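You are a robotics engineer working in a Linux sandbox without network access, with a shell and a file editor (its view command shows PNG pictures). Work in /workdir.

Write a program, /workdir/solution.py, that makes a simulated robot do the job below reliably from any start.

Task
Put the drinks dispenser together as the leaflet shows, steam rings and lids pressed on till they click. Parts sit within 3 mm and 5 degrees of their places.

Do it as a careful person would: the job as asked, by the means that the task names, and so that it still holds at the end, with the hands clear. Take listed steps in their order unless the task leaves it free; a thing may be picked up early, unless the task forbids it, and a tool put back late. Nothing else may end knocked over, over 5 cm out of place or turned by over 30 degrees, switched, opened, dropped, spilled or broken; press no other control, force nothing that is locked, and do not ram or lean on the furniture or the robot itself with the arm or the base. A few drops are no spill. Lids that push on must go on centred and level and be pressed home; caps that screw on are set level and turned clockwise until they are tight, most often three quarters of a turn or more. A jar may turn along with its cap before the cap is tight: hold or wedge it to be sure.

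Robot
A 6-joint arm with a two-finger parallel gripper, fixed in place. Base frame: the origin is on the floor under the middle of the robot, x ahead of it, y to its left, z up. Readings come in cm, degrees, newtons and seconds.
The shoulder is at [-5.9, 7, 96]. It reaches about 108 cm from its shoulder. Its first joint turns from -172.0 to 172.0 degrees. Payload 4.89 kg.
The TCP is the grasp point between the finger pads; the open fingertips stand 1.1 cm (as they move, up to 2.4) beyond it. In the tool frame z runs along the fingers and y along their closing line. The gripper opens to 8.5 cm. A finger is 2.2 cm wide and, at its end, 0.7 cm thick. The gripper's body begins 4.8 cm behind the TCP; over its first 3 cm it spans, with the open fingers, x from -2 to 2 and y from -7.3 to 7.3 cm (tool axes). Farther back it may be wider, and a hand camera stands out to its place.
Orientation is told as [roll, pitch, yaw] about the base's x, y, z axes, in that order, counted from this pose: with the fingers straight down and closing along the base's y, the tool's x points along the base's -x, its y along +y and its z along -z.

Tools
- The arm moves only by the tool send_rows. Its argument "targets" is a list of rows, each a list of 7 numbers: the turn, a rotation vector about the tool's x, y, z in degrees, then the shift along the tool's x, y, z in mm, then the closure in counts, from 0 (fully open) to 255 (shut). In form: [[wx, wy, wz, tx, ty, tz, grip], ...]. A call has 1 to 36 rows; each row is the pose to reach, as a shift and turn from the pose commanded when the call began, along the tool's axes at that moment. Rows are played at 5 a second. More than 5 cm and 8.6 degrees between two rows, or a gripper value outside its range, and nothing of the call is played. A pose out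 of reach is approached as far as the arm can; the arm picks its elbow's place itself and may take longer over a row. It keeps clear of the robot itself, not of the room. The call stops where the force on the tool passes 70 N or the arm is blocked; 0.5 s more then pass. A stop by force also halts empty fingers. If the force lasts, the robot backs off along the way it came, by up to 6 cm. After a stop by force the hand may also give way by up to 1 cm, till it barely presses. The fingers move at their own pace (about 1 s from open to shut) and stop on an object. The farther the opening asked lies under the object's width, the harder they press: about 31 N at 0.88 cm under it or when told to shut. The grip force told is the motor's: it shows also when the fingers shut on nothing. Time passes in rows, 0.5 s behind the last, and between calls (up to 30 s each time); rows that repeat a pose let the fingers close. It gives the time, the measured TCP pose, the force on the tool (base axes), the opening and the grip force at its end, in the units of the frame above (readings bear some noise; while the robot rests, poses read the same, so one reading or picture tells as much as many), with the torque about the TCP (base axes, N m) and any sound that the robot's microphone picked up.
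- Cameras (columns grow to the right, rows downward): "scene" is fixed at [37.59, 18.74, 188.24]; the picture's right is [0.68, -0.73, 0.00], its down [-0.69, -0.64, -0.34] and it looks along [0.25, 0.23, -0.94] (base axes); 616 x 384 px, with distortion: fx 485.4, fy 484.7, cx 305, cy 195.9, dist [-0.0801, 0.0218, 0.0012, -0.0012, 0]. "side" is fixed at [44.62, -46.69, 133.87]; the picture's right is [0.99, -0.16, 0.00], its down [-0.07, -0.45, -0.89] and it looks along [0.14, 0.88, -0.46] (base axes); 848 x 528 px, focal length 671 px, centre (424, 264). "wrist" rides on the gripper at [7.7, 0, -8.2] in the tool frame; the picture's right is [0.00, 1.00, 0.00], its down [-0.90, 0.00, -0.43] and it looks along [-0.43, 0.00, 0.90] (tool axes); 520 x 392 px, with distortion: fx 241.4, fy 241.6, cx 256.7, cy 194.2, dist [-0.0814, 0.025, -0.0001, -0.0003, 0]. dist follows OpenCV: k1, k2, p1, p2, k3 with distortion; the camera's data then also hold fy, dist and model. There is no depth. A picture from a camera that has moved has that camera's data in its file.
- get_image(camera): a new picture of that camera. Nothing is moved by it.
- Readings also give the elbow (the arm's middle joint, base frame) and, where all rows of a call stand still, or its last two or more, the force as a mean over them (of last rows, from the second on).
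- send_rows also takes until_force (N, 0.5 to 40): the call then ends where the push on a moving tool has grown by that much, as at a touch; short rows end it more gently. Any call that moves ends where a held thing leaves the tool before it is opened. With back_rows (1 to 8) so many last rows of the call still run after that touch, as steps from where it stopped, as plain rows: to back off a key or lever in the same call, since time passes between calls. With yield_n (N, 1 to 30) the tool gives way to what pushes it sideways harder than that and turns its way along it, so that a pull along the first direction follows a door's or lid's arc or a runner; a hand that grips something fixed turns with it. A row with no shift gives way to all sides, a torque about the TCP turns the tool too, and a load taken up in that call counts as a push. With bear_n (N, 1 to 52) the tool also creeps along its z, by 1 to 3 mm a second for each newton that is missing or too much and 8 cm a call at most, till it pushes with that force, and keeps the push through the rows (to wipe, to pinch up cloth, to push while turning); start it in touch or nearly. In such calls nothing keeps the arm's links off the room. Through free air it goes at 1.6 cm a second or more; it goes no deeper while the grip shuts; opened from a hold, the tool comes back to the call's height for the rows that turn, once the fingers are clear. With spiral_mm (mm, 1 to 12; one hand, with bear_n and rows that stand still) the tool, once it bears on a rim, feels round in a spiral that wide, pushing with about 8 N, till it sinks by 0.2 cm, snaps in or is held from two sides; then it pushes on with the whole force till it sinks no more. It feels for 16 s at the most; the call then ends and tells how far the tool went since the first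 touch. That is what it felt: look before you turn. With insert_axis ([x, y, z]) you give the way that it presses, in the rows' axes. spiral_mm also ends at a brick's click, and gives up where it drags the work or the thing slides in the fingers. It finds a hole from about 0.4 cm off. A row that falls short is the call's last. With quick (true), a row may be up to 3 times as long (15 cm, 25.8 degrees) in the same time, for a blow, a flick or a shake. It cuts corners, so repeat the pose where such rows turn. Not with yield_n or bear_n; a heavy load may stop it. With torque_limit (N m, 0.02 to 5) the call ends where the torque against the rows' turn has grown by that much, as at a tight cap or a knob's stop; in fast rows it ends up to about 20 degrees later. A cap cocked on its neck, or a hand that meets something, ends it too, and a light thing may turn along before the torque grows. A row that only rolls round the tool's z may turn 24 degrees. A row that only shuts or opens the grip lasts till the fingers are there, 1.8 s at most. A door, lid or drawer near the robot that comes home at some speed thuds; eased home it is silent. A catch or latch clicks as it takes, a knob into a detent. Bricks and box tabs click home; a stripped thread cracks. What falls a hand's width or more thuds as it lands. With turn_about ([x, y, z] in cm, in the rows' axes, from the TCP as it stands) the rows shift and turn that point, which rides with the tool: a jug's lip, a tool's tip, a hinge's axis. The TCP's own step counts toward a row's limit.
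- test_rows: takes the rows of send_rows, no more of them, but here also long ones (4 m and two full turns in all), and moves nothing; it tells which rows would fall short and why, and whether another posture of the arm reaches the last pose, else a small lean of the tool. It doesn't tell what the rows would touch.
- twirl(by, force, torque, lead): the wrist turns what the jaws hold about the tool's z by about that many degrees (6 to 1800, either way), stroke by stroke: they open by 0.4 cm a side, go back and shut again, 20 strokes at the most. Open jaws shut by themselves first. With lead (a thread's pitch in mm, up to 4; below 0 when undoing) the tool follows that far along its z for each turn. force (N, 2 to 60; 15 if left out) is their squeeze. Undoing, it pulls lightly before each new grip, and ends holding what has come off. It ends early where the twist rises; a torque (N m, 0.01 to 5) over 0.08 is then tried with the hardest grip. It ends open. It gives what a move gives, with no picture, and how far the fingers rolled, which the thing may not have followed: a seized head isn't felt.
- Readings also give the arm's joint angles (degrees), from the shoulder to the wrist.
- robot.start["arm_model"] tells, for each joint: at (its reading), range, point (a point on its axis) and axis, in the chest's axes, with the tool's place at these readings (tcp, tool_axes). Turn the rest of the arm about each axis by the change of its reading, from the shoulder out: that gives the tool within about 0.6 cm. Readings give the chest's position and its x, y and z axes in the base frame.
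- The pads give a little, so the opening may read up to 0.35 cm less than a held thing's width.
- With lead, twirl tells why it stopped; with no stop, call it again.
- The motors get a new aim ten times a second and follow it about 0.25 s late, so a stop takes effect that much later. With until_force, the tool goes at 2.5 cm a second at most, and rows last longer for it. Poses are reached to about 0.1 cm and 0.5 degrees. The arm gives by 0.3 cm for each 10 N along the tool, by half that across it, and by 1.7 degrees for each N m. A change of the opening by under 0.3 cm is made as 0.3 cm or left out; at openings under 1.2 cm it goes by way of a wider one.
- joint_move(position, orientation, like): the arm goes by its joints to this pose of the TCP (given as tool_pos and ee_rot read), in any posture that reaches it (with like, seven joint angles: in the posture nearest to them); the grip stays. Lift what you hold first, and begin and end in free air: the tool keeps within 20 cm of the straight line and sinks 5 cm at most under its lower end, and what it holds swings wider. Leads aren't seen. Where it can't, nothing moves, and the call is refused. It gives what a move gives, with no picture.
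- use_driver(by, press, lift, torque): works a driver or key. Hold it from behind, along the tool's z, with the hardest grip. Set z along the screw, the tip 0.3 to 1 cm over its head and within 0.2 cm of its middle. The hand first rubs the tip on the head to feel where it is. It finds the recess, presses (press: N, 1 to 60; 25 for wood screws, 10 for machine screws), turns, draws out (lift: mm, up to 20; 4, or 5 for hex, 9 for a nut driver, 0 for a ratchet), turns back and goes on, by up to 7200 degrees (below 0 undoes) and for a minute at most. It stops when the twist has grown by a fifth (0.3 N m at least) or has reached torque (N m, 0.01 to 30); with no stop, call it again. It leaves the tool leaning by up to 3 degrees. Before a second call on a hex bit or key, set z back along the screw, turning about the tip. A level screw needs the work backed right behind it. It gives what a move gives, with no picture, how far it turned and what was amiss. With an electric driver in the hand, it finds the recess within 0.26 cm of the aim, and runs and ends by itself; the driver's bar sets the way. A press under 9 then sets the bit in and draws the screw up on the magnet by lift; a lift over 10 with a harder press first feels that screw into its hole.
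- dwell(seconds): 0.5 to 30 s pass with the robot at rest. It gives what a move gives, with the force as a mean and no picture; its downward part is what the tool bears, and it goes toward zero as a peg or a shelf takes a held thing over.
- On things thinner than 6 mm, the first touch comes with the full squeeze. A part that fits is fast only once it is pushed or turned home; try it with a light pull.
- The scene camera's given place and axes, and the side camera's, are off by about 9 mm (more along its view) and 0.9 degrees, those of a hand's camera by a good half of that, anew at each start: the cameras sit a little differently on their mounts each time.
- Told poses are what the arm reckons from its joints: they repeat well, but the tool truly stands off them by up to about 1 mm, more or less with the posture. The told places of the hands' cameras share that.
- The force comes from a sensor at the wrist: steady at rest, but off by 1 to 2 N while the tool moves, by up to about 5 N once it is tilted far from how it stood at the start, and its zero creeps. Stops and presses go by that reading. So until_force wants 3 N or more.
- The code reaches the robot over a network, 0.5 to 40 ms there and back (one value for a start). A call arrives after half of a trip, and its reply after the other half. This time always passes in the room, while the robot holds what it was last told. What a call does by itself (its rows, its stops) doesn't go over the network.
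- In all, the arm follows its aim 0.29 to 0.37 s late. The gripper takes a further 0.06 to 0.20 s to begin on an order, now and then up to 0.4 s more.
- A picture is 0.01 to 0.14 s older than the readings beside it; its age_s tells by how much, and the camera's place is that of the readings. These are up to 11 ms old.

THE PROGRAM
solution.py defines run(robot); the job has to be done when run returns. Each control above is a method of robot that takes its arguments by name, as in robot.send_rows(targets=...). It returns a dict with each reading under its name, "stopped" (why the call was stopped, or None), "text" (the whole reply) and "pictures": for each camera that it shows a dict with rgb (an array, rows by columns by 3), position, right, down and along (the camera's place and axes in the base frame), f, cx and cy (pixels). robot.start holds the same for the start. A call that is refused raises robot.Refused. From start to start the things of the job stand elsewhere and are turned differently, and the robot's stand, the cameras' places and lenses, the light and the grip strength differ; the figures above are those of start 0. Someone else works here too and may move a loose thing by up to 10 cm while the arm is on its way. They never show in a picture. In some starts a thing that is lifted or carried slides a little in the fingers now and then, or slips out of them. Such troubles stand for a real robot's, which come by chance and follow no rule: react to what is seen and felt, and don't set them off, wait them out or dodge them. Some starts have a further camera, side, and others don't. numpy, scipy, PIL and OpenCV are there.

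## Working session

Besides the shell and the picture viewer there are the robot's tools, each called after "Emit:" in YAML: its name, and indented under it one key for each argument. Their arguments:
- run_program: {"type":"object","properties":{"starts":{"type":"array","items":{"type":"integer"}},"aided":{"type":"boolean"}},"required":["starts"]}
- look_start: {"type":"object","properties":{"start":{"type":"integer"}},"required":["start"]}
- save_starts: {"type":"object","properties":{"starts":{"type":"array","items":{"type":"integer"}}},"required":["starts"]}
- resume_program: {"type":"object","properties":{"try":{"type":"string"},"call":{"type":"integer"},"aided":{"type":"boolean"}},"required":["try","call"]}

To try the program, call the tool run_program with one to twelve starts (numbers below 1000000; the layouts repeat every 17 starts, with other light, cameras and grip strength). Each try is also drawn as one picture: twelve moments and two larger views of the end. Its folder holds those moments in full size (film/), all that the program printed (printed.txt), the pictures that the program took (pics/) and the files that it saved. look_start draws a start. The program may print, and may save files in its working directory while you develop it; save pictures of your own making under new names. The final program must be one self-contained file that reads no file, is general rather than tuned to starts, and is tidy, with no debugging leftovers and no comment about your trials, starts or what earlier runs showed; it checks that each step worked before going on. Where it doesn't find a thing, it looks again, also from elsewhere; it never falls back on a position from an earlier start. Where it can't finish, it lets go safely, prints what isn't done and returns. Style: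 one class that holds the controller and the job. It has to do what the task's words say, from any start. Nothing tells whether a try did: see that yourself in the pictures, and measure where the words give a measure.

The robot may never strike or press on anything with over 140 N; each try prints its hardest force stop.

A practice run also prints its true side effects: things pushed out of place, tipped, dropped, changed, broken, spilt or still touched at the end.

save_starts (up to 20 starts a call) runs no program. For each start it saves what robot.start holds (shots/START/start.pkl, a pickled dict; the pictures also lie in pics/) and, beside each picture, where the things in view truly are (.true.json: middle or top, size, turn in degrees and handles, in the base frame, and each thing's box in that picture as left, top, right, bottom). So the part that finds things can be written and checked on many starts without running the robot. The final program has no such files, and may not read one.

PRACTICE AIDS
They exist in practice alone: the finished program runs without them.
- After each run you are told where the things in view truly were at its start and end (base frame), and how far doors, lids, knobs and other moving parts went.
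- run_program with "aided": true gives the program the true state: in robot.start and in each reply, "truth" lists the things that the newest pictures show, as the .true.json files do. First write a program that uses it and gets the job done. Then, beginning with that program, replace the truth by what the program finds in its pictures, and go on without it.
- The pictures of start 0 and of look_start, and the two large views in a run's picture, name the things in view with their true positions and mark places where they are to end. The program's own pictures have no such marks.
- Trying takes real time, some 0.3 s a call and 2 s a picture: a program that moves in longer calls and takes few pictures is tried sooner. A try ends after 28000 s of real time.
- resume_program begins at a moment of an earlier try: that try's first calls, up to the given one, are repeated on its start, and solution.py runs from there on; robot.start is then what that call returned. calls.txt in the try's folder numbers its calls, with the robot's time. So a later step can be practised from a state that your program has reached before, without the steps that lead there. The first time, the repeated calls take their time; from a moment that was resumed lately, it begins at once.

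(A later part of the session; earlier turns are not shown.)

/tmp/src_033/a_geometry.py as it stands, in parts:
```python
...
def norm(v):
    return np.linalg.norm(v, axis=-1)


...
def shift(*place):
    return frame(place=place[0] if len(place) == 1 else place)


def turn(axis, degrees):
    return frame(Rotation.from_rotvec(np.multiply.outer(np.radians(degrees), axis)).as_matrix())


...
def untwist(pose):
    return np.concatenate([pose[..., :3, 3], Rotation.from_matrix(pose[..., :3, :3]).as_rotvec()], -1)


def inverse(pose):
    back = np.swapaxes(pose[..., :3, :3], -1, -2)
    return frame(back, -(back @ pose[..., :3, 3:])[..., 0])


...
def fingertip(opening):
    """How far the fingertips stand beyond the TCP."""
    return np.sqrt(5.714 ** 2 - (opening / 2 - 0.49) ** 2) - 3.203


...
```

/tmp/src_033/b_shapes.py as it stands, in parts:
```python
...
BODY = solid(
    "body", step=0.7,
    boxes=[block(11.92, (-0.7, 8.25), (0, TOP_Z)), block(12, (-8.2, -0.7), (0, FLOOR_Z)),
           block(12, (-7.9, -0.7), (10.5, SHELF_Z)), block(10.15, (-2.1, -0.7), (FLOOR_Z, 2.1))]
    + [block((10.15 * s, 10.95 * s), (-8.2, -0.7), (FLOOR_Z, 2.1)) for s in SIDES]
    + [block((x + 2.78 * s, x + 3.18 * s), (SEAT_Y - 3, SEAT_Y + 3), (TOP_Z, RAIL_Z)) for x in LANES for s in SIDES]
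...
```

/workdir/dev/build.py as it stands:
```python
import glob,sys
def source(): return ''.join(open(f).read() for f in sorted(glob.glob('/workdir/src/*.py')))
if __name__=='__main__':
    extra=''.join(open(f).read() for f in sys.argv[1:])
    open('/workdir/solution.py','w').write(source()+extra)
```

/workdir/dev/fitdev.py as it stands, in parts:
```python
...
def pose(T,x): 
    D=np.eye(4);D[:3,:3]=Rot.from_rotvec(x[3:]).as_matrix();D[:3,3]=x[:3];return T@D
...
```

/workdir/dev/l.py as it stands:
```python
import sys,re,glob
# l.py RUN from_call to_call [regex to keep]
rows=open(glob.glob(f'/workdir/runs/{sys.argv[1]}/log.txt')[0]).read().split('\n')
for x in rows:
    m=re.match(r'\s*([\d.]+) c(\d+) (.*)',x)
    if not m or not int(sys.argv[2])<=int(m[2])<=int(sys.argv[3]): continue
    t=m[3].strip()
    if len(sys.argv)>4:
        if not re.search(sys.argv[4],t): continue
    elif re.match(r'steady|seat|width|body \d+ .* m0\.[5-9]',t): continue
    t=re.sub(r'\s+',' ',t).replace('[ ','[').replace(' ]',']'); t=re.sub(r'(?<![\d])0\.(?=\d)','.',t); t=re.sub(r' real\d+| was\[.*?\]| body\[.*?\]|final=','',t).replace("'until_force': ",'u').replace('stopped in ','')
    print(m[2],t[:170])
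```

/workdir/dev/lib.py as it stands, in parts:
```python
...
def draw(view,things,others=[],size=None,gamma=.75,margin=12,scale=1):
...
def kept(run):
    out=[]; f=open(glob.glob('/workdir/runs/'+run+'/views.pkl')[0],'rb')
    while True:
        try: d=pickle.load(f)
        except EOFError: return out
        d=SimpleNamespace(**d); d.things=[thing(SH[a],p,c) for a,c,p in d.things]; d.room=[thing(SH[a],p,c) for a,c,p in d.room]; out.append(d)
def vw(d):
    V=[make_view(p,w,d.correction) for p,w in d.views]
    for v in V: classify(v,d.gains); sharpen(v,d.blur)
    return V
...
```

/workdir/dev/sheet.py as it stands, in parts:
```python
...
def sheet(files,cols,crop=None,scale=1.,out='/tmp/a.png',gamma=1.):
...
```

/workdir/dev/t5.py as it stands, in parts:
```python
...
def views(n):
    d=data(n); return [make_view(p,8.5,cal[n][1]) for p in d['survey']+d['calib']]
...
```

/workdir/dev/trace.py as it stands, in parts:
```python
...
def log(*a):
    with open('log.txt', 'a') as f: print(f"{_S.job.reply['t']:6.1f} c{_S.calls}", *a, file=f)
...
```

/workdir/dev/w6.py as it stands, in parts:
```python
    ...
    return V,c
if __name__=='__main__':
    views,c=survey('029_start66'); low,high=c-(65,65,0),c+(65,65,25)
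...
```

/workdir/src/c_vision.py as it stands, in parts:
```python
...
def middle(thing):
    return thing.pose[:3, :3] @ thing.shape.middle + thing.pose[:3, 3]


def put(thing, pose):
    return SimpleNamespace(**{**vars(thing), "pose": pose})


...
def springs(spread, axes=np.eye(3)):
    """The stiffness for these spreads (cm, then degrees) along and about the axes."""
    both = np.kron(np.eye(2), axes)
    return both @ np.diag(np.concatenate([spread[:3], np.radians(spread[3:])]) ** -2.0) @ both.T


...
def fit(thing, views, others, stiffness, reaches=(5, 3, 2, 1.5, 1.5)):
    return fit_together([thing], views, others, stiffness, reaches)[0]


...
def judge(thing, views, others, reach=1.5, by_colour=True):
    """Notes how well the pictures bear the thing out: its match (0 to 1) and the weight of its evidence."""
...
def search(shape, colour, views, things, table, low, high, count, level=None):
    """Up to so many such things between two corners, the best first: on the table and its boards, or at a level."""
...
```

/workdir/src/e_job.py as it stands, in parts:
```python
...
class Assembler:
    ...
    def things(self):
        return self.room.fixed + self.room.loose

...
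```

View /tmp/a.png

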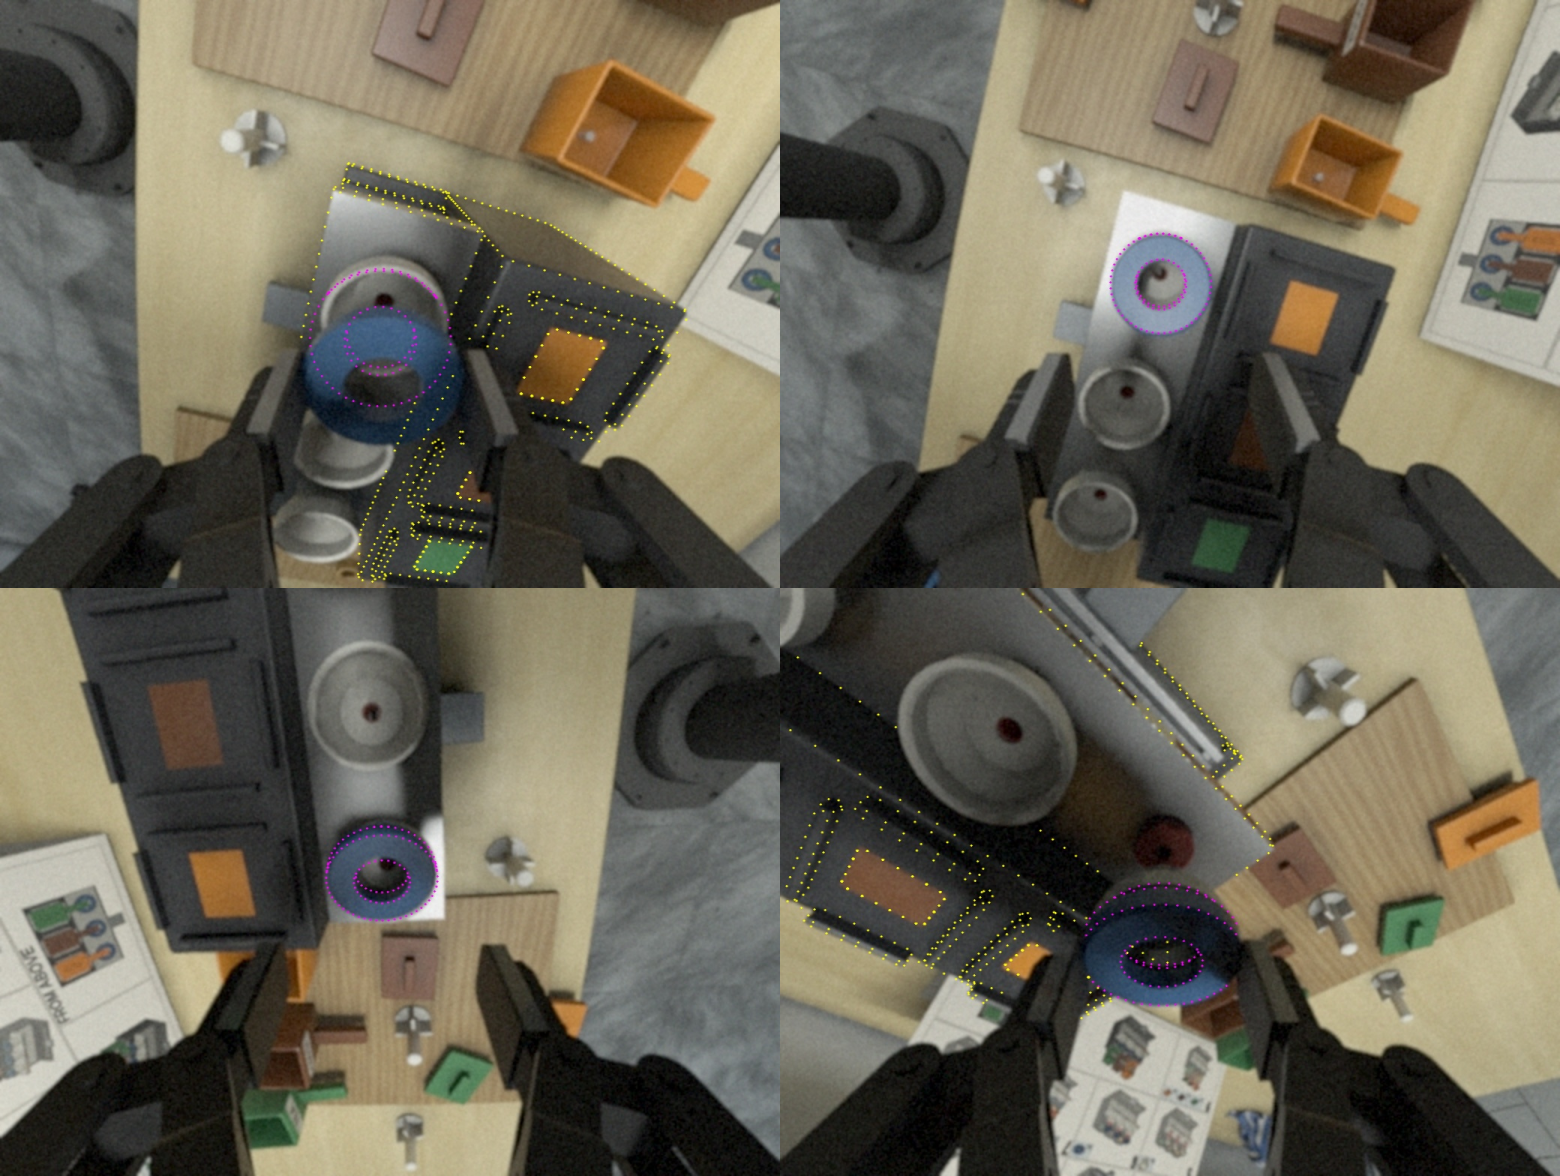

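```bash
cd /workdir; sed -n 1,330p src/c_vision.py
```

```text
# ---------------------------------------------------------------- pictures

COLOURS = ("table", "board", "grey", "white", "paper", "dark", "blue", "red", "orange", "brown", "green")
FLAVOURS = ("orange", "brown", "green")
WOOD = np.array([1, 0.84, 0.47])


def hues(light):
    hue, saturation, value = cv2.split(cv2.cvtColor(light.astype(np.float32), cv2.COLOR_RGB2HSV))
    return (hue + 40) % 360 - 40, saturation, value, saturation * value


def white_balance(views):
    """Gains that bring the table's wood to a fixed colour."""
    light = np.concatenate([view.light[view.clear][::7] for view in views])[None]
    hue, saturation, value, _ = hues(light)
    wood = (hue > 34) & (hue < 75) & (saturation > 0.35) & (value > 0.08)
    unclipped = light[wood & (value < 0.95)]
    return WOOD / np.median(unclipped / unclipped[:, :1], 0) / np.median(value[wood])


def excess_blur(views):
    """How much wider than one pixel the strongest edges are."""
    ratios = []
    for view in views:
        grey = view.light.mean(2)
        fine, coarse = (norm(np.dstack(np.gradient(image))) for image in (grey, cv2.GaussianBlur(grey, (0, 0), 1.5)))
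        strong = view.clear & (coarse > np.quantile(coarse[view.clear], 0.99))
        ratios.append((fine[strong] / coarse[strong]).mean())
    return np.sqrt(np.clip(1.5 ** 2 / max(np.median(ratios) ** 2 - 1, 0.1) - 1, 0.02, 2))


def sharpen(view, blur):
    blurred = view.light
    for _ in range(5):
        view.light = view.light + cv2.GaussianBlur(blurred - cv2.GaussianBlur(view.light, (0, 0), blur), (0, 0), 0.6 * blur)


def classify(view, gains):
    """Marks each pixel with one bit for each colour that it may have."""
    hue, saturation, value, chroma = hues(cv2.GaussianBlur(view.light, (0, 0), 0.5) * gains)

    def tinted(low, high, least):
        return (hue > low) & (hue <= high) & (saturation > least)

    grey, vivid = saturation < 0.36, (chroma > 0.44) | ((saturation > 0.955) & (chroma > 0.08))
    masks = (tinted(37, 65, 0.3), tinted(24, 37, 0.3) & ~vivid | tinted(28, 37, 0.3), grey, grey & (value > 0.1),
             (saturation < 0.25) & (value > 0.3), value < 0.3, tinted(200, 245, 0.42), tinted(-15, 7, 0.7) & (chroma > 0.03),
             tinted(7, 26, 0.4) & vivid, tinted(4, 21, 0.2) & ~vivid, tinted(85, 175, 0.25))
    view.colours = sum(mask.astype(np.uint16) << bit for bit, mask in enumerate(masks))


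def has_colour(view, pixels, *names):
    return pick(view.colours, pixels) & sum(1 << COLOURS.index(name) for name in names) > 0


def project(view, points):
    """Pixels of points in the base frame; those outside the lens's field go far off the picture."""
    local = (points - view.pose[:3, 3]) @ view.pose[:3, :3]
    depth = np.maximum(local[..., 2], 1e-3)
    x, y = local[..., 0] / depth, local[..., 1] / depth
    square = x * x + y * y
    k1, k2, p1, p2 = view.distortion[:4]
    gain = 1 + square * (k1 + square * k2)
    bent = np.stack([x * gain + 2 * p1 * x * y + p2 * (square + 2 * x * x),
                     y * gain + 2 * p2 * x * y + p1 * (square + 2 * y * y)], -1)
    return np.where((square < 2.6)[..., None], bent * view.focal + view.centre, -1000)


def make_view(picture, opening, correction):
    """A wrist picture with its lens, its corrected pose and the mask of what the hand leaves clear."""
    axes = Rotation.from_matrix(np.transpose([picture[k] for k in ("right", "down", "along")])).as_matrix()
    rgb = np.asarray(picture["rgb"], np.float32)
    view = SimpleNamespace(light=cv2.GaussianBlur((rgb / 255) ** 2.2, (0, 0), 0.5),
                           focal=np.array([picture["f"], picture.get("fy", picture["f"])]),
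                           centre=np.array([picture["cx"], picture["cy"]]), distortion=picture.get("dist", [0] * 4),
                           told=frame(axes, picture["position"]), pose=CAMERA_MOUNT @ correction)
    clear = np.zeros(rgb.shape[:2], np.uint8)
    clear[4:-4, 4:-4] = 1
    balls = hand_balls(opening)
    depths = (balls[:, :3] - view.pose[:3, 3]) @ view.pose[:3, 2]
    for pixel, size in zip(project(view, balls[:, :3]), view.focal[0] * (balls[:, 3] + 0.15) / np.maximum(depths, 1)):
        cv2.circle(clear, tuple(pixel.astype(int).tolist()), int(size), 0, -1)
    view.clear, view.pose = clear > 0, view.told @ correction
    return view


def pick(image, pixels):
    column, row = np.moveaxis(np.clip(np.rint(pixels), 0, np.array(image.shape[1::-1]) - 1).astype(int), -1, 0)
    return image[row, column]


def hidden(view, points, things, slack=0.1):
    """Which points are covered by the things."""
    eye = view.pose[:3, 3]
    rays = points - eye
    rays = rays * (1 - slack / norm(rays))[:, None]
    covered = np.zeros(len(points), bool)
    for thing in things:
        axes = thing.pose[:3, :3]
        covered |= blocks(thing.shape, (eye - thing.pose[:3, 3]) @ axes, rays @ axes)
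    return covered


def outline(shape, eye):
    """The shape's edges and the limbs of its round faces as seen from the eye, in its own frame."""
    found = [shape.edges]
    for (r0, z0), (r1, z1) in zip(shape.profile, shape.profile[1:]):
        if z1 > z0:
            cosine = (r0 + (r1 - r0) / (z1 - z0) * (eye[2] - z0)) / max(norm(eye[:2]), 1e-6)
            for side in SIDES if abs(cosine) < 1 else ():
                out = bearing(np.degrees(np.arctan2(eye[1], eye[0]) + side * np.arccos(cosine)))
                found.append(along_line(r0 * out + z0 * Z, r1 * out + z1 * Z, 0.7 * shape.step))
    return np.concatenate(found)


def match_edges(view, thing, others, reach):
    """Looks for the thing's visible edges within reach (pixels) of where its pose puts them.

    Gives the edges' points, their normals in the picture, the offsets to the steps found and their strengths.
    """
    edges = outline(thing.shape, moved(inverse(thing.pose), view.pose[None, :3, 3])[0])
    points, ways = moved(thing.pose, edges[:, 0]), edges[:, 1] @ thing.pose[:3, :3].T
    pixels = project(view, points)
    seen = pick(view.clear, pixels) & (abs((ways * unit(points - view.pose[:3, 3])).sum(1)) < 0.97)
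    seen[seen] = ~hidden(view, points[seen], [thing] + others)
    points, ways, pixels = points[seen], ways[seen], pixels[seen]
    if not len(points):
        return points, pixels, np.zeros(0), np.zeros(0)
    tangents = unit(project(view, points + 0.02 * ways) - pixels)
    normals = tangents[:, ::-1] * (1, -1)
    offsets = np.arange(-reach - 1, reach + 1.1, 0.5)
    strips = (pixels[:, None] + normals[:, None] * offsets[:, None]).astype(np.float32)
    light = sum(cv2.remap(view.light, strips + np.float32(s * tangents[:, None]), None, cv2.INTER_CUBIC)
                for s in (-1, 0, 1)) / 3
    steps = norm(light[:, 2:] - light[:, :-2])
    before, here, after = steps[:, :-2], steps[:, 1:-1], steps[:, 2:]
    contrast = here / (norm(light[:, 2:-2]) + 0.01) ** 0.7 * (here >= before) * (here > after)
    offsets = offsets[2:-2]
    best = np.arange(len(points)), (np.sqrt(contrast) * np.exp(-(offsets / reach) ** 2)).argmax(1)
    fine = 0.25 * (before[best] - after[best]) / np.minimum(before[best] - 2 * here[best] + after[best], -1e-9)
    return points, normals, (offsets[best[1]] + fine) * (contrast[best] > 0), np.clip(contrast[best] / 0.12 - 0.2, 0, 1)


def edge_equations(view, thing, others, reach, pivot):
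    """Linear equations for a small move of the thing (about the pivot, base axes) and of the camera (its own axes).

    Each row is six terms for the thing, six for the camera, the offset in pixels and the edge's weight.
    """
    points, normals, offsets, weights = match_edges(view, thing, others, reach)
    local = (points - view.pose[:3, 3]) @ view.pose[:3, :3]
    slope = view.focal[0] / local[:, 2:] * np.column_stack([normals, -(normals * local[:, :2]).sum(1) / local[:, 2]])
    pull = slope @ view.pose[:3, :3].T
    return np.column_stack([pull, np.cross(points - pivot, pull), -slope, -np.cross(local, slope), offsets, weights])


def solve(terms, offsets, weights, reach, stiffness, drift):
    """The robust least-squares step, with a spring that pulls back the drift so far."""
    step = np.zeros(terms.shape[1])
    for _ in range(5):
        trust = 0.3 * weights / (1 + ((terms @ step - offsets) / (0.3 * reach)) ** 2) / reach
        step = np.linalg.solve(terms.T @ (terms * trust[:, None]) + stiffness, terms.T @ (trust * offsets) - stiffness @ drift)
    return step


def middle(thing):
    return thing.pose[:3, :3] @ thing.shape.middle + thing.pose[:3, 3]


def put(thing, pose):
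    return SimpleNamespace(**{**vars(thing), "pose": pose})


def without(things, *left_out):
    return [thing for thing in things if not any(thing is other for other in left_out)]


def such(things, shape, colour):
    return [thing for thing in things if thing.shape is shape and thing.colour == colour]


def nudged(thing, step, pivot):
    return put(thing, shift(pivot) @ twist(step) @ shift(-pivot) @ thing.pose)


def springs(spread, axes=np.eye(3)):
    """The stiffness for these spreads (cm, then degrees) along and about the axes."""
    both = np.kron(np.eye(2), axes)
    return both @ np.diag(np.concatenate([spread[:3], np.radians(spread[3:])]) ** -2.0) @ both.T


def in_front(view, thing, others):
    """Those of the others that may cover the thing in this view."""
    rays = np.array([middle(t) for t in [thing] + others]) - view.pose[:3, 3]
    sizes = np.degrees(np.arcsin(np.minimum(np.array([t.shape.radius + 0.5 for t in [thing] + others]) / norm(rays), 1)))
    return [t for t, near in zip(others, angle_between(rays[1:], rays[0]) < sizes[0] + sizes[1:]) if near]


def fit_together(things, views, others, stiffness, reaches):
    """The things, moved as one until their edges lie on those in the pictures."""
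    covers, drift = [in_front(view, things[0], others) for view in views], np.zeros(6)
    for reach in reaches:
        pivot = middle(things[0])
        rows = np.concatenate([np.zeros((0, 14))] + [edge_equations(view, thing, cover + without(things, thing), reach, pivot)
                                                     for view, cover in zip(views, covers) for thing in things])
        step = solve(rows[:, :6], rows[:, 12], rows[:, 13], reach, stiffness, drift)
        things, drift = [nudged(thing, step, pivot) for thing in things], drift + step
    return things


def fit(thing, views, others, stiffness, reaches=(5, 3, 2, 1.5, 1.5)):
    return fit_together([thing], views, others, stiffness, reaches)[0]


def calibrate(body, views, correction):
    """Fits the body and the camera's place on the hand together. Gives both, and corrects the views."""
    stiffness = np.diag(np.concatenate([np.diag(springs((5, 5, 5, 0.02, 0.02, 20))), np.diag(springs((1, 1, 1, 1, 1, 1)))]))
    for reach in (14, 14, 10, 10, 7, 7, 5, 4, 3, 2, 1.5, 1.5):
        rows = np.concatenate([edge_equations(view, body, [], reach, middle(body)) for view in views])
        drift = np.concatenate([np.zeros(6), untwist(correction)])
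        step = solve(rows[:, :12], rows[:, 12], rows[:, 13], reach, stiffness, drift)
        body, correction = nudged(body, step[:6], middle(body)), correction @ twist(step[6:])
        for view in views:
            view.pose = view.told @ correction
    return body, correction


def sightings(view, points, colour, things):
    """Which points are in sight and show the colour, and which are in sight."""
    pixels = project(view, points)
    seen = pick(view.clear, pixels)
    seen[seen] = ~hidden(view, points[seen], things)
    return seen & has_colour(view, pixels, *colour.split()), seen


def judge(thing, views, others, reach=1.5, by_colour=True):
    """Notes how well the pictures bear the thing out: its match (0 to 1) and the weight of its evidence."""
    good = edges = coloured = spots = 0
    skin = moved(thing.pose, thing.shape.skin)
    for view in views:
        cover = in_front(view, thing, others)
        _, _, offsets, weights = match_edges(view, thing, cover, reach)
        good, edges = good + (weights * np.exp(-(offsets / (0.6 * reach)) ** 2)).sum(), edges + len(weights)
        yes, seen = sightings(view, skin, thing.colour, [thing] + cover)
        coloured, spots = coloured + yes.sum(), spots + seen.sum()
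    thing.match = good / (edges + 10) * (min(1, 0.35 + coloured / (spots + 3)) if by_colour else 1)
    thing.evidence = (thing.match - 0.25) * edges ** 0.5
    return thing


def strongest(things):
    return max(things, key=lambda thing: thing.evidence)


def better(expected, other, margin=0.08):
    """The thing as expected, unless the other matches clearly better."""
    return other if other.match > expected.match + margin else expected


# ---------------------------------------------------------------- finding things

SURE, CONFIRMED, LIKELY, FAINT = 0.52, 0.42, 0.3, 0.22
AMPLE = 4


def inset(table, points):
    """How far points lie inside the table's edge."""
    return -(points[..., :2] @ table.sides[:, :2].T + table.sides[:, 2]).max(-1)


def support(table, points):
    """The height of the table or board under each point."""
    level = np.full(points.shape[:-1], table.level)
    for board in table.boards:
        level += (abs(moved(inverse(board.pose), points)[..., :2]) < BOARD.bounds[1, :2]).all(-1)
    return level


def testimony(view, points, colour, things, table):
    """The weights for and against the colour at each point. Grey says little in front of what is grey itself."""
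    yes, seen = sightings(view, points, colour, things)
    against, weights = seen & ~yes, yes.astype(float)
    if table and colour in ("grey", "white"):
        eye = view.pose[:3, 3]
        ground = eye + (points[yes] - eye) * ((eye[2] - table.level) / np.maximum(eye[2] - points[yes, 2:], 1))
        weights[yes] = np.where((inset(table, ground) < 0.5) | hidden(view, ground, things), 0.1, 1)
    return weights, against


def votes(views, points, colour, things, table=None):
    """For each point, the share of the views with a sight of it that show the colour there."""
    flat = points.reshape(-1, 3)
    yes, no = sum((np.array(testimony(view, flat, colour, things, table)) for view in views), np.zeros((2, len(flat))))
    return (yes / (yes + no + 0.5)).reshape(points.shape[:-1])


def sheet_of(low, high, height, step):
    """A level lattice with two index axes."""
    points = lattice((*low, height), (*high, height), step)
    return points.reshape(len(np.unique(points[:, 0])), -1, 3)


def find_body(views, low, high):
    """The body, found by the row of coloured patches on its dark top."""
    grid = np.stack([sheet_of(low[:2], high[:2], z, 1.2) for z in np.arange(low[2], high[2], 1.5)])
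    green = ndimage.gaussian_filter(votes(views, grid, "green", []), 0.7)
    peaks = (green == ndimage.maximum_filter(green, 3)) & (green > 0.1)
    patches = np.array([(x, SEAT_Y, TOP_Z) for x in LANES])
    dark = np.concatenate([lattice((-11.7, y, z), (11.7, y, z), 3.9) for y, z in
                           ((7.2, TOP_Z), (0.5, TOP_Z), (-3, SHELF_Z), (-7, SHELF_Z))])
    found = []
    for place in grid[peaks][np.argsort(-green[peaks])[:12]]:
        poses = np.concatenate([shift(place) @ turn(Z, np.arange(0, 360, 3)) @ shift(-patch) for patch in patches])
        merit = (votes(views, moved(poses, patches), " ".join(FLAVOURS), []).mean(1)
                 * votes(views, moved(poses, dark), "dark", []).mean(1) ** 3)
        found.append((merit.max(), poses[merit.argmax()]))
    bodies = []
    for _, pose in sorted(found, key=lambda f: -f[0])[:3]:
        for body in (pose, pose @ shift(patches[1]) @ turn(Z, 180) @ shift(-patches[1])):
            body = SimpleNamespace(shape=BODY, colour="dark", pose=body)
            body = fit(body, views, [], springs((3, 3, 3, 0.02, 0.02, 10)), (12, 9, 7, 5, 4, 3))
            bodies.append(judge(body, views, [], 4))
    return max(bodies, key=lambda body: body.match, default=None)


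def find_table(views, body):
    """The convex polygon round all the wood that lies at the level of the body's foot."""
    grid = sheet_of(body.pose[:2, 3] - 90, body.pose[:2, 3] + 90, body.pose[2, 3], 0.8)
```

```bash
cd /workdir/dev; cat lib.py; cat w12.py; python l.py 034_start209 660 800 'look_over|!!|grid|== step' | head -30
```

```text
import build,pickle,glob,json,time,sys
open('/tmp/_sol.py','w').write(build.source())
exec(compile(build.source(),'/tmp/_sol.py','exec'))
from sheet import sheet
np.set_printoptions(precision=2,suppress=True,linewidth=170)
def data(n): return pickle.load(open(glob.glob(f'/workdir/runs/01[01]_start{n}/data.pkl')[0],'rb'))
def truth(n): return json.load(open(f'/workdir/shots/{n}/pics/000_scene.true.json'))['things']
def thing(shape,pose,colour=None): return SimpleNamespace(shape=shape,pose=pose,colour=colour)
def draw(view,things,others=[],size=None,gamma=.75,margin=12,scale=1):
    pts=[]
    for t in things:
        e=outline(t.shape,moved(inverse(t.pose),view.pose[None,:3,3])[0]); P=moved(t.pose,e[:,0]); u=project(view,P)
        k=pick(view.clear,u)&~hidden(view,P,things+others); pts.append(u[k])
    u=np.concatenate(pts+[np.zeros((0,2))]); im=view.rgb[:,:,::-1].astype(np.uint8).copy()
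    if size and len(u):
        lo,hi=u.min(0),u.max(0); ce=(lo+hi)/2; s=size/((hi-lo).max()+margin); A=np.array([[s,0,size/2-s*ce[0]],[0,s,size/2-s*ce[1]]]); wh=(size,size)
    elif size: return np.zeros((size,size,3),np.uint8)
    else: A=np.array([[scale,0,0],[0,scale,0.]]); wh=(int(520*scale),int(392*scale))
    im=cv2.warpAffine(im,A,wh,flags=cv2.INTER_CUBIC); im=(255*(im/255.)**gamma).astype(np.uint8)
    for p in u@A[:,:2].T+A[:,2]: cv2.circle(im,tuple((p*16).astype(int).tolist()),13,(255,0,255),-1,cv2.LINE_AA,4)
    return im
def pp(T): return np.r_[T[:3,3],Rotation.from_matrix(T[:3,:3]).as_euler('xyz',degrees=True)].round(2)
PAL=dict(table=(150,220,220),board=(60,120,150),grey=(90,90,90),white=(255,255,255),blue=(255,80,0),brown=(140,0,140),red=(0,0,255),orange=(0,150,255),green=(0,200,0))
def classimg(v):
    im=np.full(v.rgb.shape,(200,200,0),np.uint8)
    for k,c in PAL.items(): im[v.colours&(1<<list(COLOURS).index(k))>0]=c
    im[~v.clear]=0; return im
SH={s.name:s for s in (BODY,PAN,GRID,NOZZLE,FUNNEL,RING,CANISTER,STIRRER,LID,LEAFLET,BOARD,HOLDER)}
def kept(run):
    out=[]; f=open(glob.glob('/workdir/runs/'+run+'/views.pkl')[0],'rb')
    while True:
        try: d=pickle.load(f)
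        except EOFError: return out
        d=SimpleNamespace(**d); d.things=[thing(SH[a],p,c) for a,c,p in d.things]; d.room=[thing(SH[a],p,c) for a,c,p in d.room]; out.append(d)
def vw(d):
    V=[make_view(p,w,d.correction) for p,w in d.views]
    for v in V: classify(v,d.gains); sharpen(v,d.blur)
    return V
def oth(d,t): return [o for o in d.room if o.shape is not BOARD and (o.shape is not t.shape or norm(middle(o)-middle(t))>2)]
_mv=make_view
def make_view(p,w,c):
    v=_mv(p,w,c); v.rgb=np.asarray(p['rgb'],np.float32); return v
def state(run,i):
    d=pickle.load(open(glob.glob(f'/workdir/runs/{run}/state{i}.pkl')[0],'rb')); g=lambda x: SimpleNamespace(**{**x,'shape':SH[x['shape']]})
    R=SimpleNamespace(fixed=[g(x) for x in d['fixed']],loose=[g(x) for x in d['loose']],table=d['table'],shoulder=d['shoulder']); R.body=R.fixed[0]; R.table.boards=[t for t in R.fixed if t.shape is BOARD]; R.flavours=d['flavours']
    return R
def topmap(R,extra=[],out='/tmp/a.png',sc=6):
    im=np.full((int(170*sc),int(150*sc),3),255,np.uint8); f=lambda p: np.int32(np.stack([(p[...,0]+20)*sc,(125-p[...,1])*sc],-1))
    g=lattice((-20,-45,0),(130,125,0),1); k=inset(R.table,g)>0
    for p in f(g[k]): cv2.circle(im,tuple(p.tolist()),4,(200,235,245),-1)
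    for r in (40,60,80,100): cv2.circle(im,tuple(f(R.shoulder).tolist()),r*sc,(180,180,180),1)
    for t,c in [(t,(0,0,0)) for t in R.fixed]+[(t,(255,0,0)) for t in R.loose]+[(t,(0,0,255)) for t in extra]:
        for p in f(moved(t.pose,t.shape.edges[:,0])): cv2.circle(im,tuple(p.tolist()),1,c,-1)
    cv2.imwrite(out,im)
def pics(run,first,count,i=0):
    d=glob.glob(f'/workdir/runs/{run}')[0]; s=pickle.load(open(d+f'/state{i}.pkl','rb')); out=[]
    for f in sorted(glob.glob(d+'/pics/*wrist.png'),key=lambda p:int(p.split('/')[-1].split('_')[0]))[1+first:1+first+count]:
        p=json.load(open(f[:-3]+'json')); p['rgb']=cv2.imread(f)[:,:,::-1]; v=make_view(p,8.5,s['correction']); classify(v,s['gains']); sharpen(v,s['blur']); out.append(v)
    return out
from lib import *
import re,os
n=0;runs=0
for d in sorted(glob.glob('/workdir/runs/02[0-7]_start*')+glob.glob('/workdir/runs/03[02]_start*')):
    if not os.path.exists(d+'/log.txt') or not os.path.exists(d+'/state0.pkl'): continue
    L=open(d+'/log.txt').read().split('\n')
    if any('DROP' in x for x in L): continue
    runs+=1
    try: R=state(d.split('/')[-1],0)
    except Exception: continue
    for i,x in enumerate(L):
        if '!! the part slipped out' in x:
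            g=next(y for y in L[i::-1] if ' grasp ' in y).split()[3]
            f=lambda y: np.array(re.search(r'\[([^\]]*)\]',y)[1].split(),float)
            nx=next((y for y in L[i:] if f'located {g}' in y or 'not found' in y),'')
            h=next(y for y in L[i::-1] if '>' in y)
            p=f(nx) if 'located' in nx else None
            print(d.split('/')[-1],g,h.count('thud'),None if p is None else (p.round(0),f'inset{inset(R.table,p[None])[0]:.0f}',re.search(r'tilt\d+',nx)[0],re.search(r' m[\d.]+',nx)[0])); n+=1
print(runs,n)
671 look_over 19 19
671 == step 1 drip grid
676 refit grid v2 m.46 e7.3 g.46 tilt0 [0. -.02 -.02] true[-.09 .04 .02] #82
676 located grid m.46 [57.49 42.46 76.48] tilt0 true[-.09 .04 .02]
676 !! no room to push the part
689 look_over 19 19
689 == step 1 drip grid
694 refit grid v2 m.46 e7.5 g.46 tilt0 [.01 .02 .03] true[-.1 .02 -.01] #84
694 located grid m.46 [57.5 42.48 76.51] tilt0 true[-.1 .02 -.01]
694 !! no room to push the part
707 look_over 19 19
707 == step 1 drip grid
712 refit grid v2 m.48 e7.9 g.48 tilt0 [-.08 -.01 -.06] true[-.03 .04 .05] #86
712 located grid m.48 [57.43 42.46 76.45] tilt0 true[-.03 .04 .05]
712 !! no room to push the part
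725 look_over 19 19
725 == step 1 drip grid
730 refit grid v2 m.45 e7.1 g.45 tilt0 [.06 .01 .02] true[-.08 .03 .03] #88
730 located grid m.45 [57.48 42.47 76.47] tilt0 true[-.08 .03 .03]
730 !! no room to push the part
743 look_over 19 19
743 == step 1 drip grid
748 refit grid v2 m.49 e8.8 g.49 tilt0 [.01 .02 .06] true[-.09 .01 -.03] #90
748 located grid m.49 [57.49 42.49 76.53] tilt0 true[-.09 .01 -.03]
748 !! no room to push the part
761 look_over 19 19
761 == step 1 drip grid
766 refit grid v2 m.44 e6.7 g.44 tilt0 [0. -.01 -.05] true[-.09 .02 .01] #92
766 located grid m.44 [57.49 42.48 76.49] tilt0 true[-.09 .02 .01]
766 !! no room to push the part
```

```bash
cd /workdir/dev; python l.py 034_start209 600 672 'look_over|!!|grid|== step|body' | head -40; cd ../runs; grep -h "refit grid v[4-9]" 03[234]*/log.txt | awk '{print $6, $7}' | sed 's/[me]//g' | sort -n | awk '{a[NR]=$0} END{for(i=1;i<=12;i++) printf "%s | ", a[i]; print NR}'
```

```text
600 body 4 [.04 -.03 0. .2] m.54 e7.7
600 refit grid v4 m.43 e1.3 g.43 tilt3 [-.12 .17 -.03] true[-.09 -.22 -.04]
600 look_over 20 19
600 == step 1 drip grid
604 refit grid v2 m.50 e9.1 g.50 tilt0 [-.14 -.05 -.07] true[-.07 0. -.01]
604 located grid m.50 [57.47 42.5 76.51] tilt0 true[-.07 0. -.01]
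604 !! no room to push the part
608 body 2 [.03 .01 .02 .22] m.58 e6.2
617 body 4 [-.01 .01 0. -.16] m.58 e8.6
617 look_over 19 19
617 == step 1 drip grid
622 refit grid v2 m.44 e6.8 g.44 tilt0 [.03 -.02 -0.] true[-.1 .02 -.01] #76
622 located grid m.44 [57.5 42.48 76.51] tilt0 true[-.1 .02 -.01]
622 !! no room to push the part
626 body 2 [.02 .02 .03 .16] m.57 e6.0
635 body 4 [-.02 -.01 -0. -.09] m.60 e8.9
635 look_over 19 19
635 == step 1 drip grid
640 refit grid v2 m.50 e8.9 g.50 tilt0 [-.02 -0. -.01] true[-.08 .02 .01] #78
640 located grid m.50 [57.48 42.48 76.49] tilt0 true[-.08 .02 .01]
640 !! no room to push the part
644 body 2 [.01 -.01 .03 .11] m.60 e6.4
653 body 4 [-0. .02 -0. -.14] m.60 e9.1
653 look_over 19 19
653 == step 1 drip grid
658 refit grid v2 m.46 e7.7 g.46 tilt0 [.01 -0. .01] true[-.09 .03 -0.] #80
658 located grid m.46 [57.49 42.47 76.5] tilt0 true[-.09 .03 -0.]
658 !! no room to push the part
662 body 2 [.03 .01 .01 .14] m.59 e6.3
671 body 4 [-.04 -.02 0. -.11] m.59 e8.7
671 look_over 19 19
671 == step 1 drip grid
0.34 2.1 | 0.36 1.1 | 0.40 5.4 | 0.40 6.8 | 0.41 3.2 | 0.43 1.3 | 0.46 6.6 | 0.47 4.2 | 0.48 4.4 | 0.48 5.0 | 0.49 4.3 | 0.49 5.3 | 145
```

```bash
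cd /workdir/dev; cat > w20.py <<'EOF'
import re,glob,numpy as np,collections
f=lambda s: np.array(s.split(),float)
big=[];n=0;lead=collections.defaultdict(list);rest=collections.defaultdict(list);lo=[]
for d in sorted(glob.glob('/workdir/runs/03[0-9]_start*')):
    try: L=open(d+'/log.txt').read().split('\n')
    except: continue
    held=None
    for i,x in enumerate(L):
        if ' grasp ' in x: held=x.split()[3]
        m=re.search(r'hold (\w+) m([\d.]+) w[\d.]+ \[([^\]]*)\] \[([^\]]*)\](.*)',x)
        if m:
            n+=1; t=re.search(r'true\[([^\]]*)\]',m[5]); w=re.search(r'was\[([^\]]*)\]',m[5])
            dd=np.linalg.norm(f(m[3])); te=np.linalg.norm(f(t[1])) if t else None; we=np.linalg.norm(f(w[1])) if w else None
            if dd>.35 or (te or 0)>.4: big.append((d.split('/')[-1],x.split()[1],m[1],m[2],round(dd,2),f(m[4])[1],te and round(te,2),we and round(we,2),x.split()[-1]))
        m=re.search(r'lead_in True tool-way \[([^\]]*)\]',x)
        if m: lead[held].append((f(m[1])[2],'touch' in L[i-1]+L[i-2]))
        if 'look_over' in x:
            for y in L[i-1::-1]:
                m=re.search(r'refit (\w+) v\d+ m([\d.]+) e([-\d.]+)',y)
                if not m: break
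                if float(m[3])<.5 and m[1]!='stirrer': lo.append((d.split('/')[-1],m[1],m[2],m[3],x.split()[-2:]))
print(n,len(big))
for b in big:
    if b[6] is not None: print(*b)
print(collections.Counter(b[2] for b in big if b[6] is None))
for k,v in lead.items(): v=np.array(v); print(k,len(v),np.quantile(v[:,0],[0,.02,.25,.5,.75,.98,1]).round(2),v[:,1].mean().round(2))
print(len(lo),*lo[:25],sep='\n')
EOF
python w20.py
```

```text
1088 48
030_start72 c236 nozzle 0.46 0.49 13.25 0.24 0.28 #20
030_start72 c279 nozzle 0.66 0.36 4.3 0.12 0.26 #23
030_start72 c358 nozzle 0.47 0.62 24.79 0.3 0.35 #34
030_start75 c224 grid 0.62 0.33 0.6 0.59 0.26 #20
030_start75 c228 grid 0.62 0.02 -0.05 0.59 0.59 #21
030_start75 c233 grid 0.62 0.01 -0.04 0.56 0.56 #22
032_start83 c110 pan 0.55 0.36 3.74 0.19 0.3 #4
032_start83 c153 grid 0.74 1.2 -9.58 0.08 1.19 #9
032_start84 c145 grid 0.71 0.62 -3.81 0.08 0.56 #7
032_start84 c367 nozzle 0.55 0.51 -1.07 0.51 0.02 #32
032_start84 c593 canister 0.49 0.45 1.76 0.12 0.34 #64
032_start85 c121 grid 0.66 0.41 1.12 0.16 0.53 #8
032_start89 c239 nozzle 0.53 0.36 3.14 0.21 0.16 #27
032_start91 c465 canister 0.57 0.49 2.83 0.08 0.46 #55
032_start91 c482 canister 0.61 0.45 2.25 0.14 0.33 #58
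032_start93 c125 nozzle 0.18 0.0 0.0 0.78 0.78 #11
033_start201 c374 canister 0.53 0.68 -3.54 0.07 0.71 #49
033_start202 c159 grid 0.69 0.86 -3.79 0.05 0.91 #11
033_start202 c412 canister 0.59 0.67 1.39 0.12 0.61 #45
033_start95 c91 pan 0.61 0.3 -2.31 0.42 0.14 #7
033_start96 c208 nozzle 0.54 0.38 0.48 0.06 0.39 #24
033_start97 c53 pan 0.60 0.54 -0.95 0.44 0.11 #2
033_start97 c185 grid 0.72 0.69 -3.64 0.28 0.5 #14
033_start97 c426 canister 0.47 0.45 -1.41 0.23 0.24 #48
033_start99 c77 grid 0.67 0.63 -6.79 0.07 0.63 #5
034_start206 c112 grid 0.71 0.37 -2.9 0.11 0.45 #9
034_start207 c375 canister 0.47 0.58 -5.47 0.66 0.09 #43
034_start209 c122 grid 0.69 0.43 -2.14 0.06 0.47 #9
034_start209 c380 canister 0.14 0.0 0.0 1.29 1.29 #46
034_start209 c384 canister 0.12 0.0 0.0 1.29 1.29 #47
034_start209 c389 canister 0.14 0.0 0.0 1.38 1.38 #48
034_start211 c257 ring 0.43 2.18 -15.69 2.27 0.14 #35
034_start213 c159 canister 0.50 0.54 5.29 0.2 0.4 #14
034_start97 c105 pan 0.61 0.26 -0.89 0.4 0.16 #9
034_start97 c290 nozzle 0.47 0.29 -5.38 0.41 0.51 #33
034_start97 c498 canister 0.49 0.78 -2.98 0.28 0.54 #64
Counter({'lid': 7, 'ring': 5})
pan 51 [-0.05 -0.05 -0.01  0.01  0.06  0.12  0.16] 0.9
grid 47 [-0.09 -0.07 -0.04  0.    0.03  0.13  0.17] 0.3
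nozzle 138 [-0.33 -0.26 -0.13 -0.1  -0.08 -0.01  0.1 ] 0.09
funnel 138 [-0.07 -0.06 -0.01  0.02  0.04  0.09  0.14] 0.04
ring 134 [-0.12  0.03  0.1   0.13  0.17  0.23  0.27] 0.45
canister 132 [-0.06 -0.05 -0.01  0.02  0.04  0.13  0.14] 0.07
stirrer 138 [-0.2  -0.18 -0.13 -0.1  -0.07  0.08  0.12] 0.04
lid 129 [-0.05 -0.01  0.11  0.14  0.18  0.28  0.33] 0.35
4
('030_start75', 'pan', '0.23', '-0.6', ['1', '1'])
('034_start211', 'funnel', '0.18', '-2.0', ['8', '8'])
('034_start211', 'funnel', '0.21', '-1.2', ['8', '8'])
('034_start211', 'funnel', '0.20', '-1.3', ['8', '7'])
```

```bash
cd /workdir/dev; cat > w21.py <<'EOF'
from lib import *
def cands(d):
    V=vw(d); t=d.things[0]; tool=d.tool; axes=tool[:3,:3]; w=d.views[0][1]; p0=tool@d.before
    def fitted(start,spread,reaches): 
        r=judge(fit(put(t,start),V,[],springs(spread,axes),reaches),V,[],by_colour=False); r.c=judge(put(r,r.pose),V,[]).match; return r
    seen=fitted(p0,(0.08,0.03,0.04,0.2,0.4,0.3),(4,3,2,1.5,1.5))
    pivot=tool@shift(0,0,fingertip(w)-0.6)
    starts=[shift(-drop*Z)@pivot@turn(Y,s)@inverse(pivot)@p0 for drop in (0,.5,1.3,2.2) for s in (0,-11,11,-24,24)]
    return V,seen,[fitted(s,(0.5,0.03,0.5,0.3,8,0.5),(14,10,7,5,3,2,1.5,1.5)) for s in starts]
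def terr(d,t):
    c=[np.array(x['centre'])-middle(t) for x in d.truth if t.shape.name.split()[-1] in x['name']]; c=min(c,key=norm,default=np.full(3,9)); return c@d.tool[:3,:3]
if __name__=='__main__':
  ims=[]
  for run,n in (('034_start211',35),('034_start209',46),('034_start207',43),('032_start84',32)):
    d=next(d for d in kept(run) if d.tag=='hold' and d.n==n); V,seen,C=cands(d)
    print(run,f'nominal m{seen.match:.2f} c{seen.c:.2f}',terr(d,seen))
    for c in sorted(C,key=lambda c:-c.match)[:4]+sorted(C,key=lambda c:-c.c)[:1]+sorted(C,key=lambda c:norm(terr(d,c)))[:1]: print(f'   m{c.match:.2f} c{c.c:.2f}',terr(d,c),np.degrees(untwist(inverse(d.tool)@c.pose@inverse(d.before))[4]).round())
    ims+=[draw(V[0],[seen],size=390,margin=60),draw(V[0],[max(C,key=lambda c:c.c)],size=390,margin=60)]
  sheet(ims,4)
EOF
python w21.py
```

```text
034_start211 nominal m0.35 c0.35 [-0.07  0.03 -0.08]
   m0.43 c0.32 [-0.25  0.04 -2.25] -16.0
   m0.40 c0.40 [ 0.17  0.03 -0.37] -2.0
   m0.39 c0.29 [-0.29  0.04 -2.19] -7.0
   m0.39 c0.39 [ 0.17  0.03 -0.33] -3.0
   m0.40 c0.40 [ 0.17  0.03 -0.37] -2.0
   m0.38 c0.38 [-0.16  0.03  0.05] 1.0
034_start209 nominal m0.14 c0.12 [-0.05  0.15  1.29]
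   m0.34 c0.31 [-0.08  0.15  0.24] 2.0
   m0.34 c0.31 [-0.08  0.15  0.21] 2.0
   m0.31 c0.27 [-0.23  0.15  0.46] 10.0
   m0.30 c0.30 [0.04 0.14 0.13] -1.0
   m0.34 c0.31 [-0.08  0.15  0.24] 2.0
   m0.27 c0.27 [0.04 0.14 0.03] -0.0
034_start207 nominal m0.35 c0.35 [-0.02  0.   -0.1 ]
   m0.47 c0.47 [ 0.23  0.   -0.62] -5.0
   m0.45 c0.45 [ 0.2 -0.  -0.4] -6.0
   m0.45 c0.45 [ 0.2 -0.  -0.4] -6.0
   m0.42 c0.42 [ 0.39  0.02 -1.01] -12.0
   m0.47 c0.47 [ 0.23  0.   -0.62] -5.0
   m0.21 c0.21 [-0.23  0.    0.11] 19.0
032_start84 nominal m0.38 c0.38 [-0.01  0.   -0.01]
   m0.55 c0.55 [-0.3   0.01  0.41] -1.0
   m0.53 c0.53 [-0.3   0.    0.39] -1.0
   m0.52 c0.52 [0.07 0.   0.04] -8.0
   m0.51 c0.51 [0.07 0.   0.03] -9.0
   m0.55 c0.55 [-0.3   0.01  0.41] -1.0
   m0.52 c0.52 [0.07 0.   0.04] -8.0
```

View /tmp/a.png

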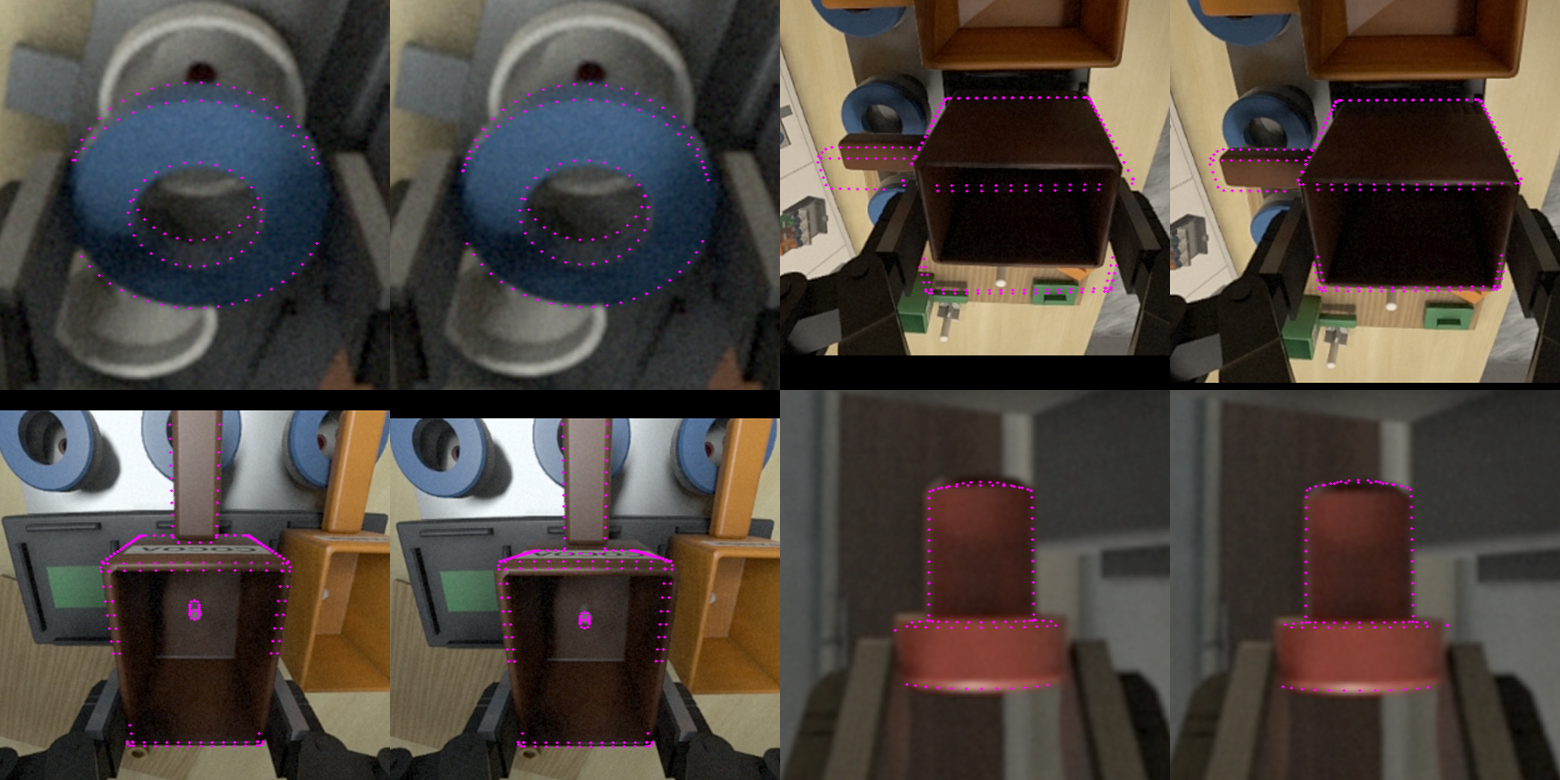

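```bash
cd /workdir/dev; cat > w22.py <<'EOF'
from w21 import *
import sys,os
out=[]
runs=[r.split('/')[-1] for r in sorted(glob.glob('/workdir/runs/03[234]_start*'))][int(sys.argv[1])::2]
for run in runs:
    for d in kept(run):
        if d.tag!='hold' or d.things[0].shape is BODY: continue
        t=d.things[0]; V=vw(d); p0=d.tool@d.before
        s=judge(fit(put(t,p0),V,[],springs((0.08,0.03,0.04,0.2,0.4,0.3),d.tool[:3,:3]),(4,3,2,1.5,1.5)),V,[],by_colour=False)
        rec=lambda c:(c.match,getattr(c,'c',c.match),norm(terr(d,c)),norm(middle(c)-middle(put(t,p0))),np.degrees(untwist(inverse(d.tool)@c.pose@inverse(d.before))[4]))
        if s.match<.62: V,s,C=cands(d)
        else: C=[]
        out.append((run,d.n,t.shape.name,rec(s),[rec(c) for c in C]))
    pickle.dump(out,open(f'/tmp/holds{sys.argv[1]}.pkl','wb'))
EOF
(OMP_NUM_THREADS=1 OPENBLAS_NUM_THREADS=1 python w22.py 0 & OMP_NUM_THREADS=1 OPENBLAS_NUM_THREADS=1 python w22.py 1; wait)
```

```text
(no output)
```

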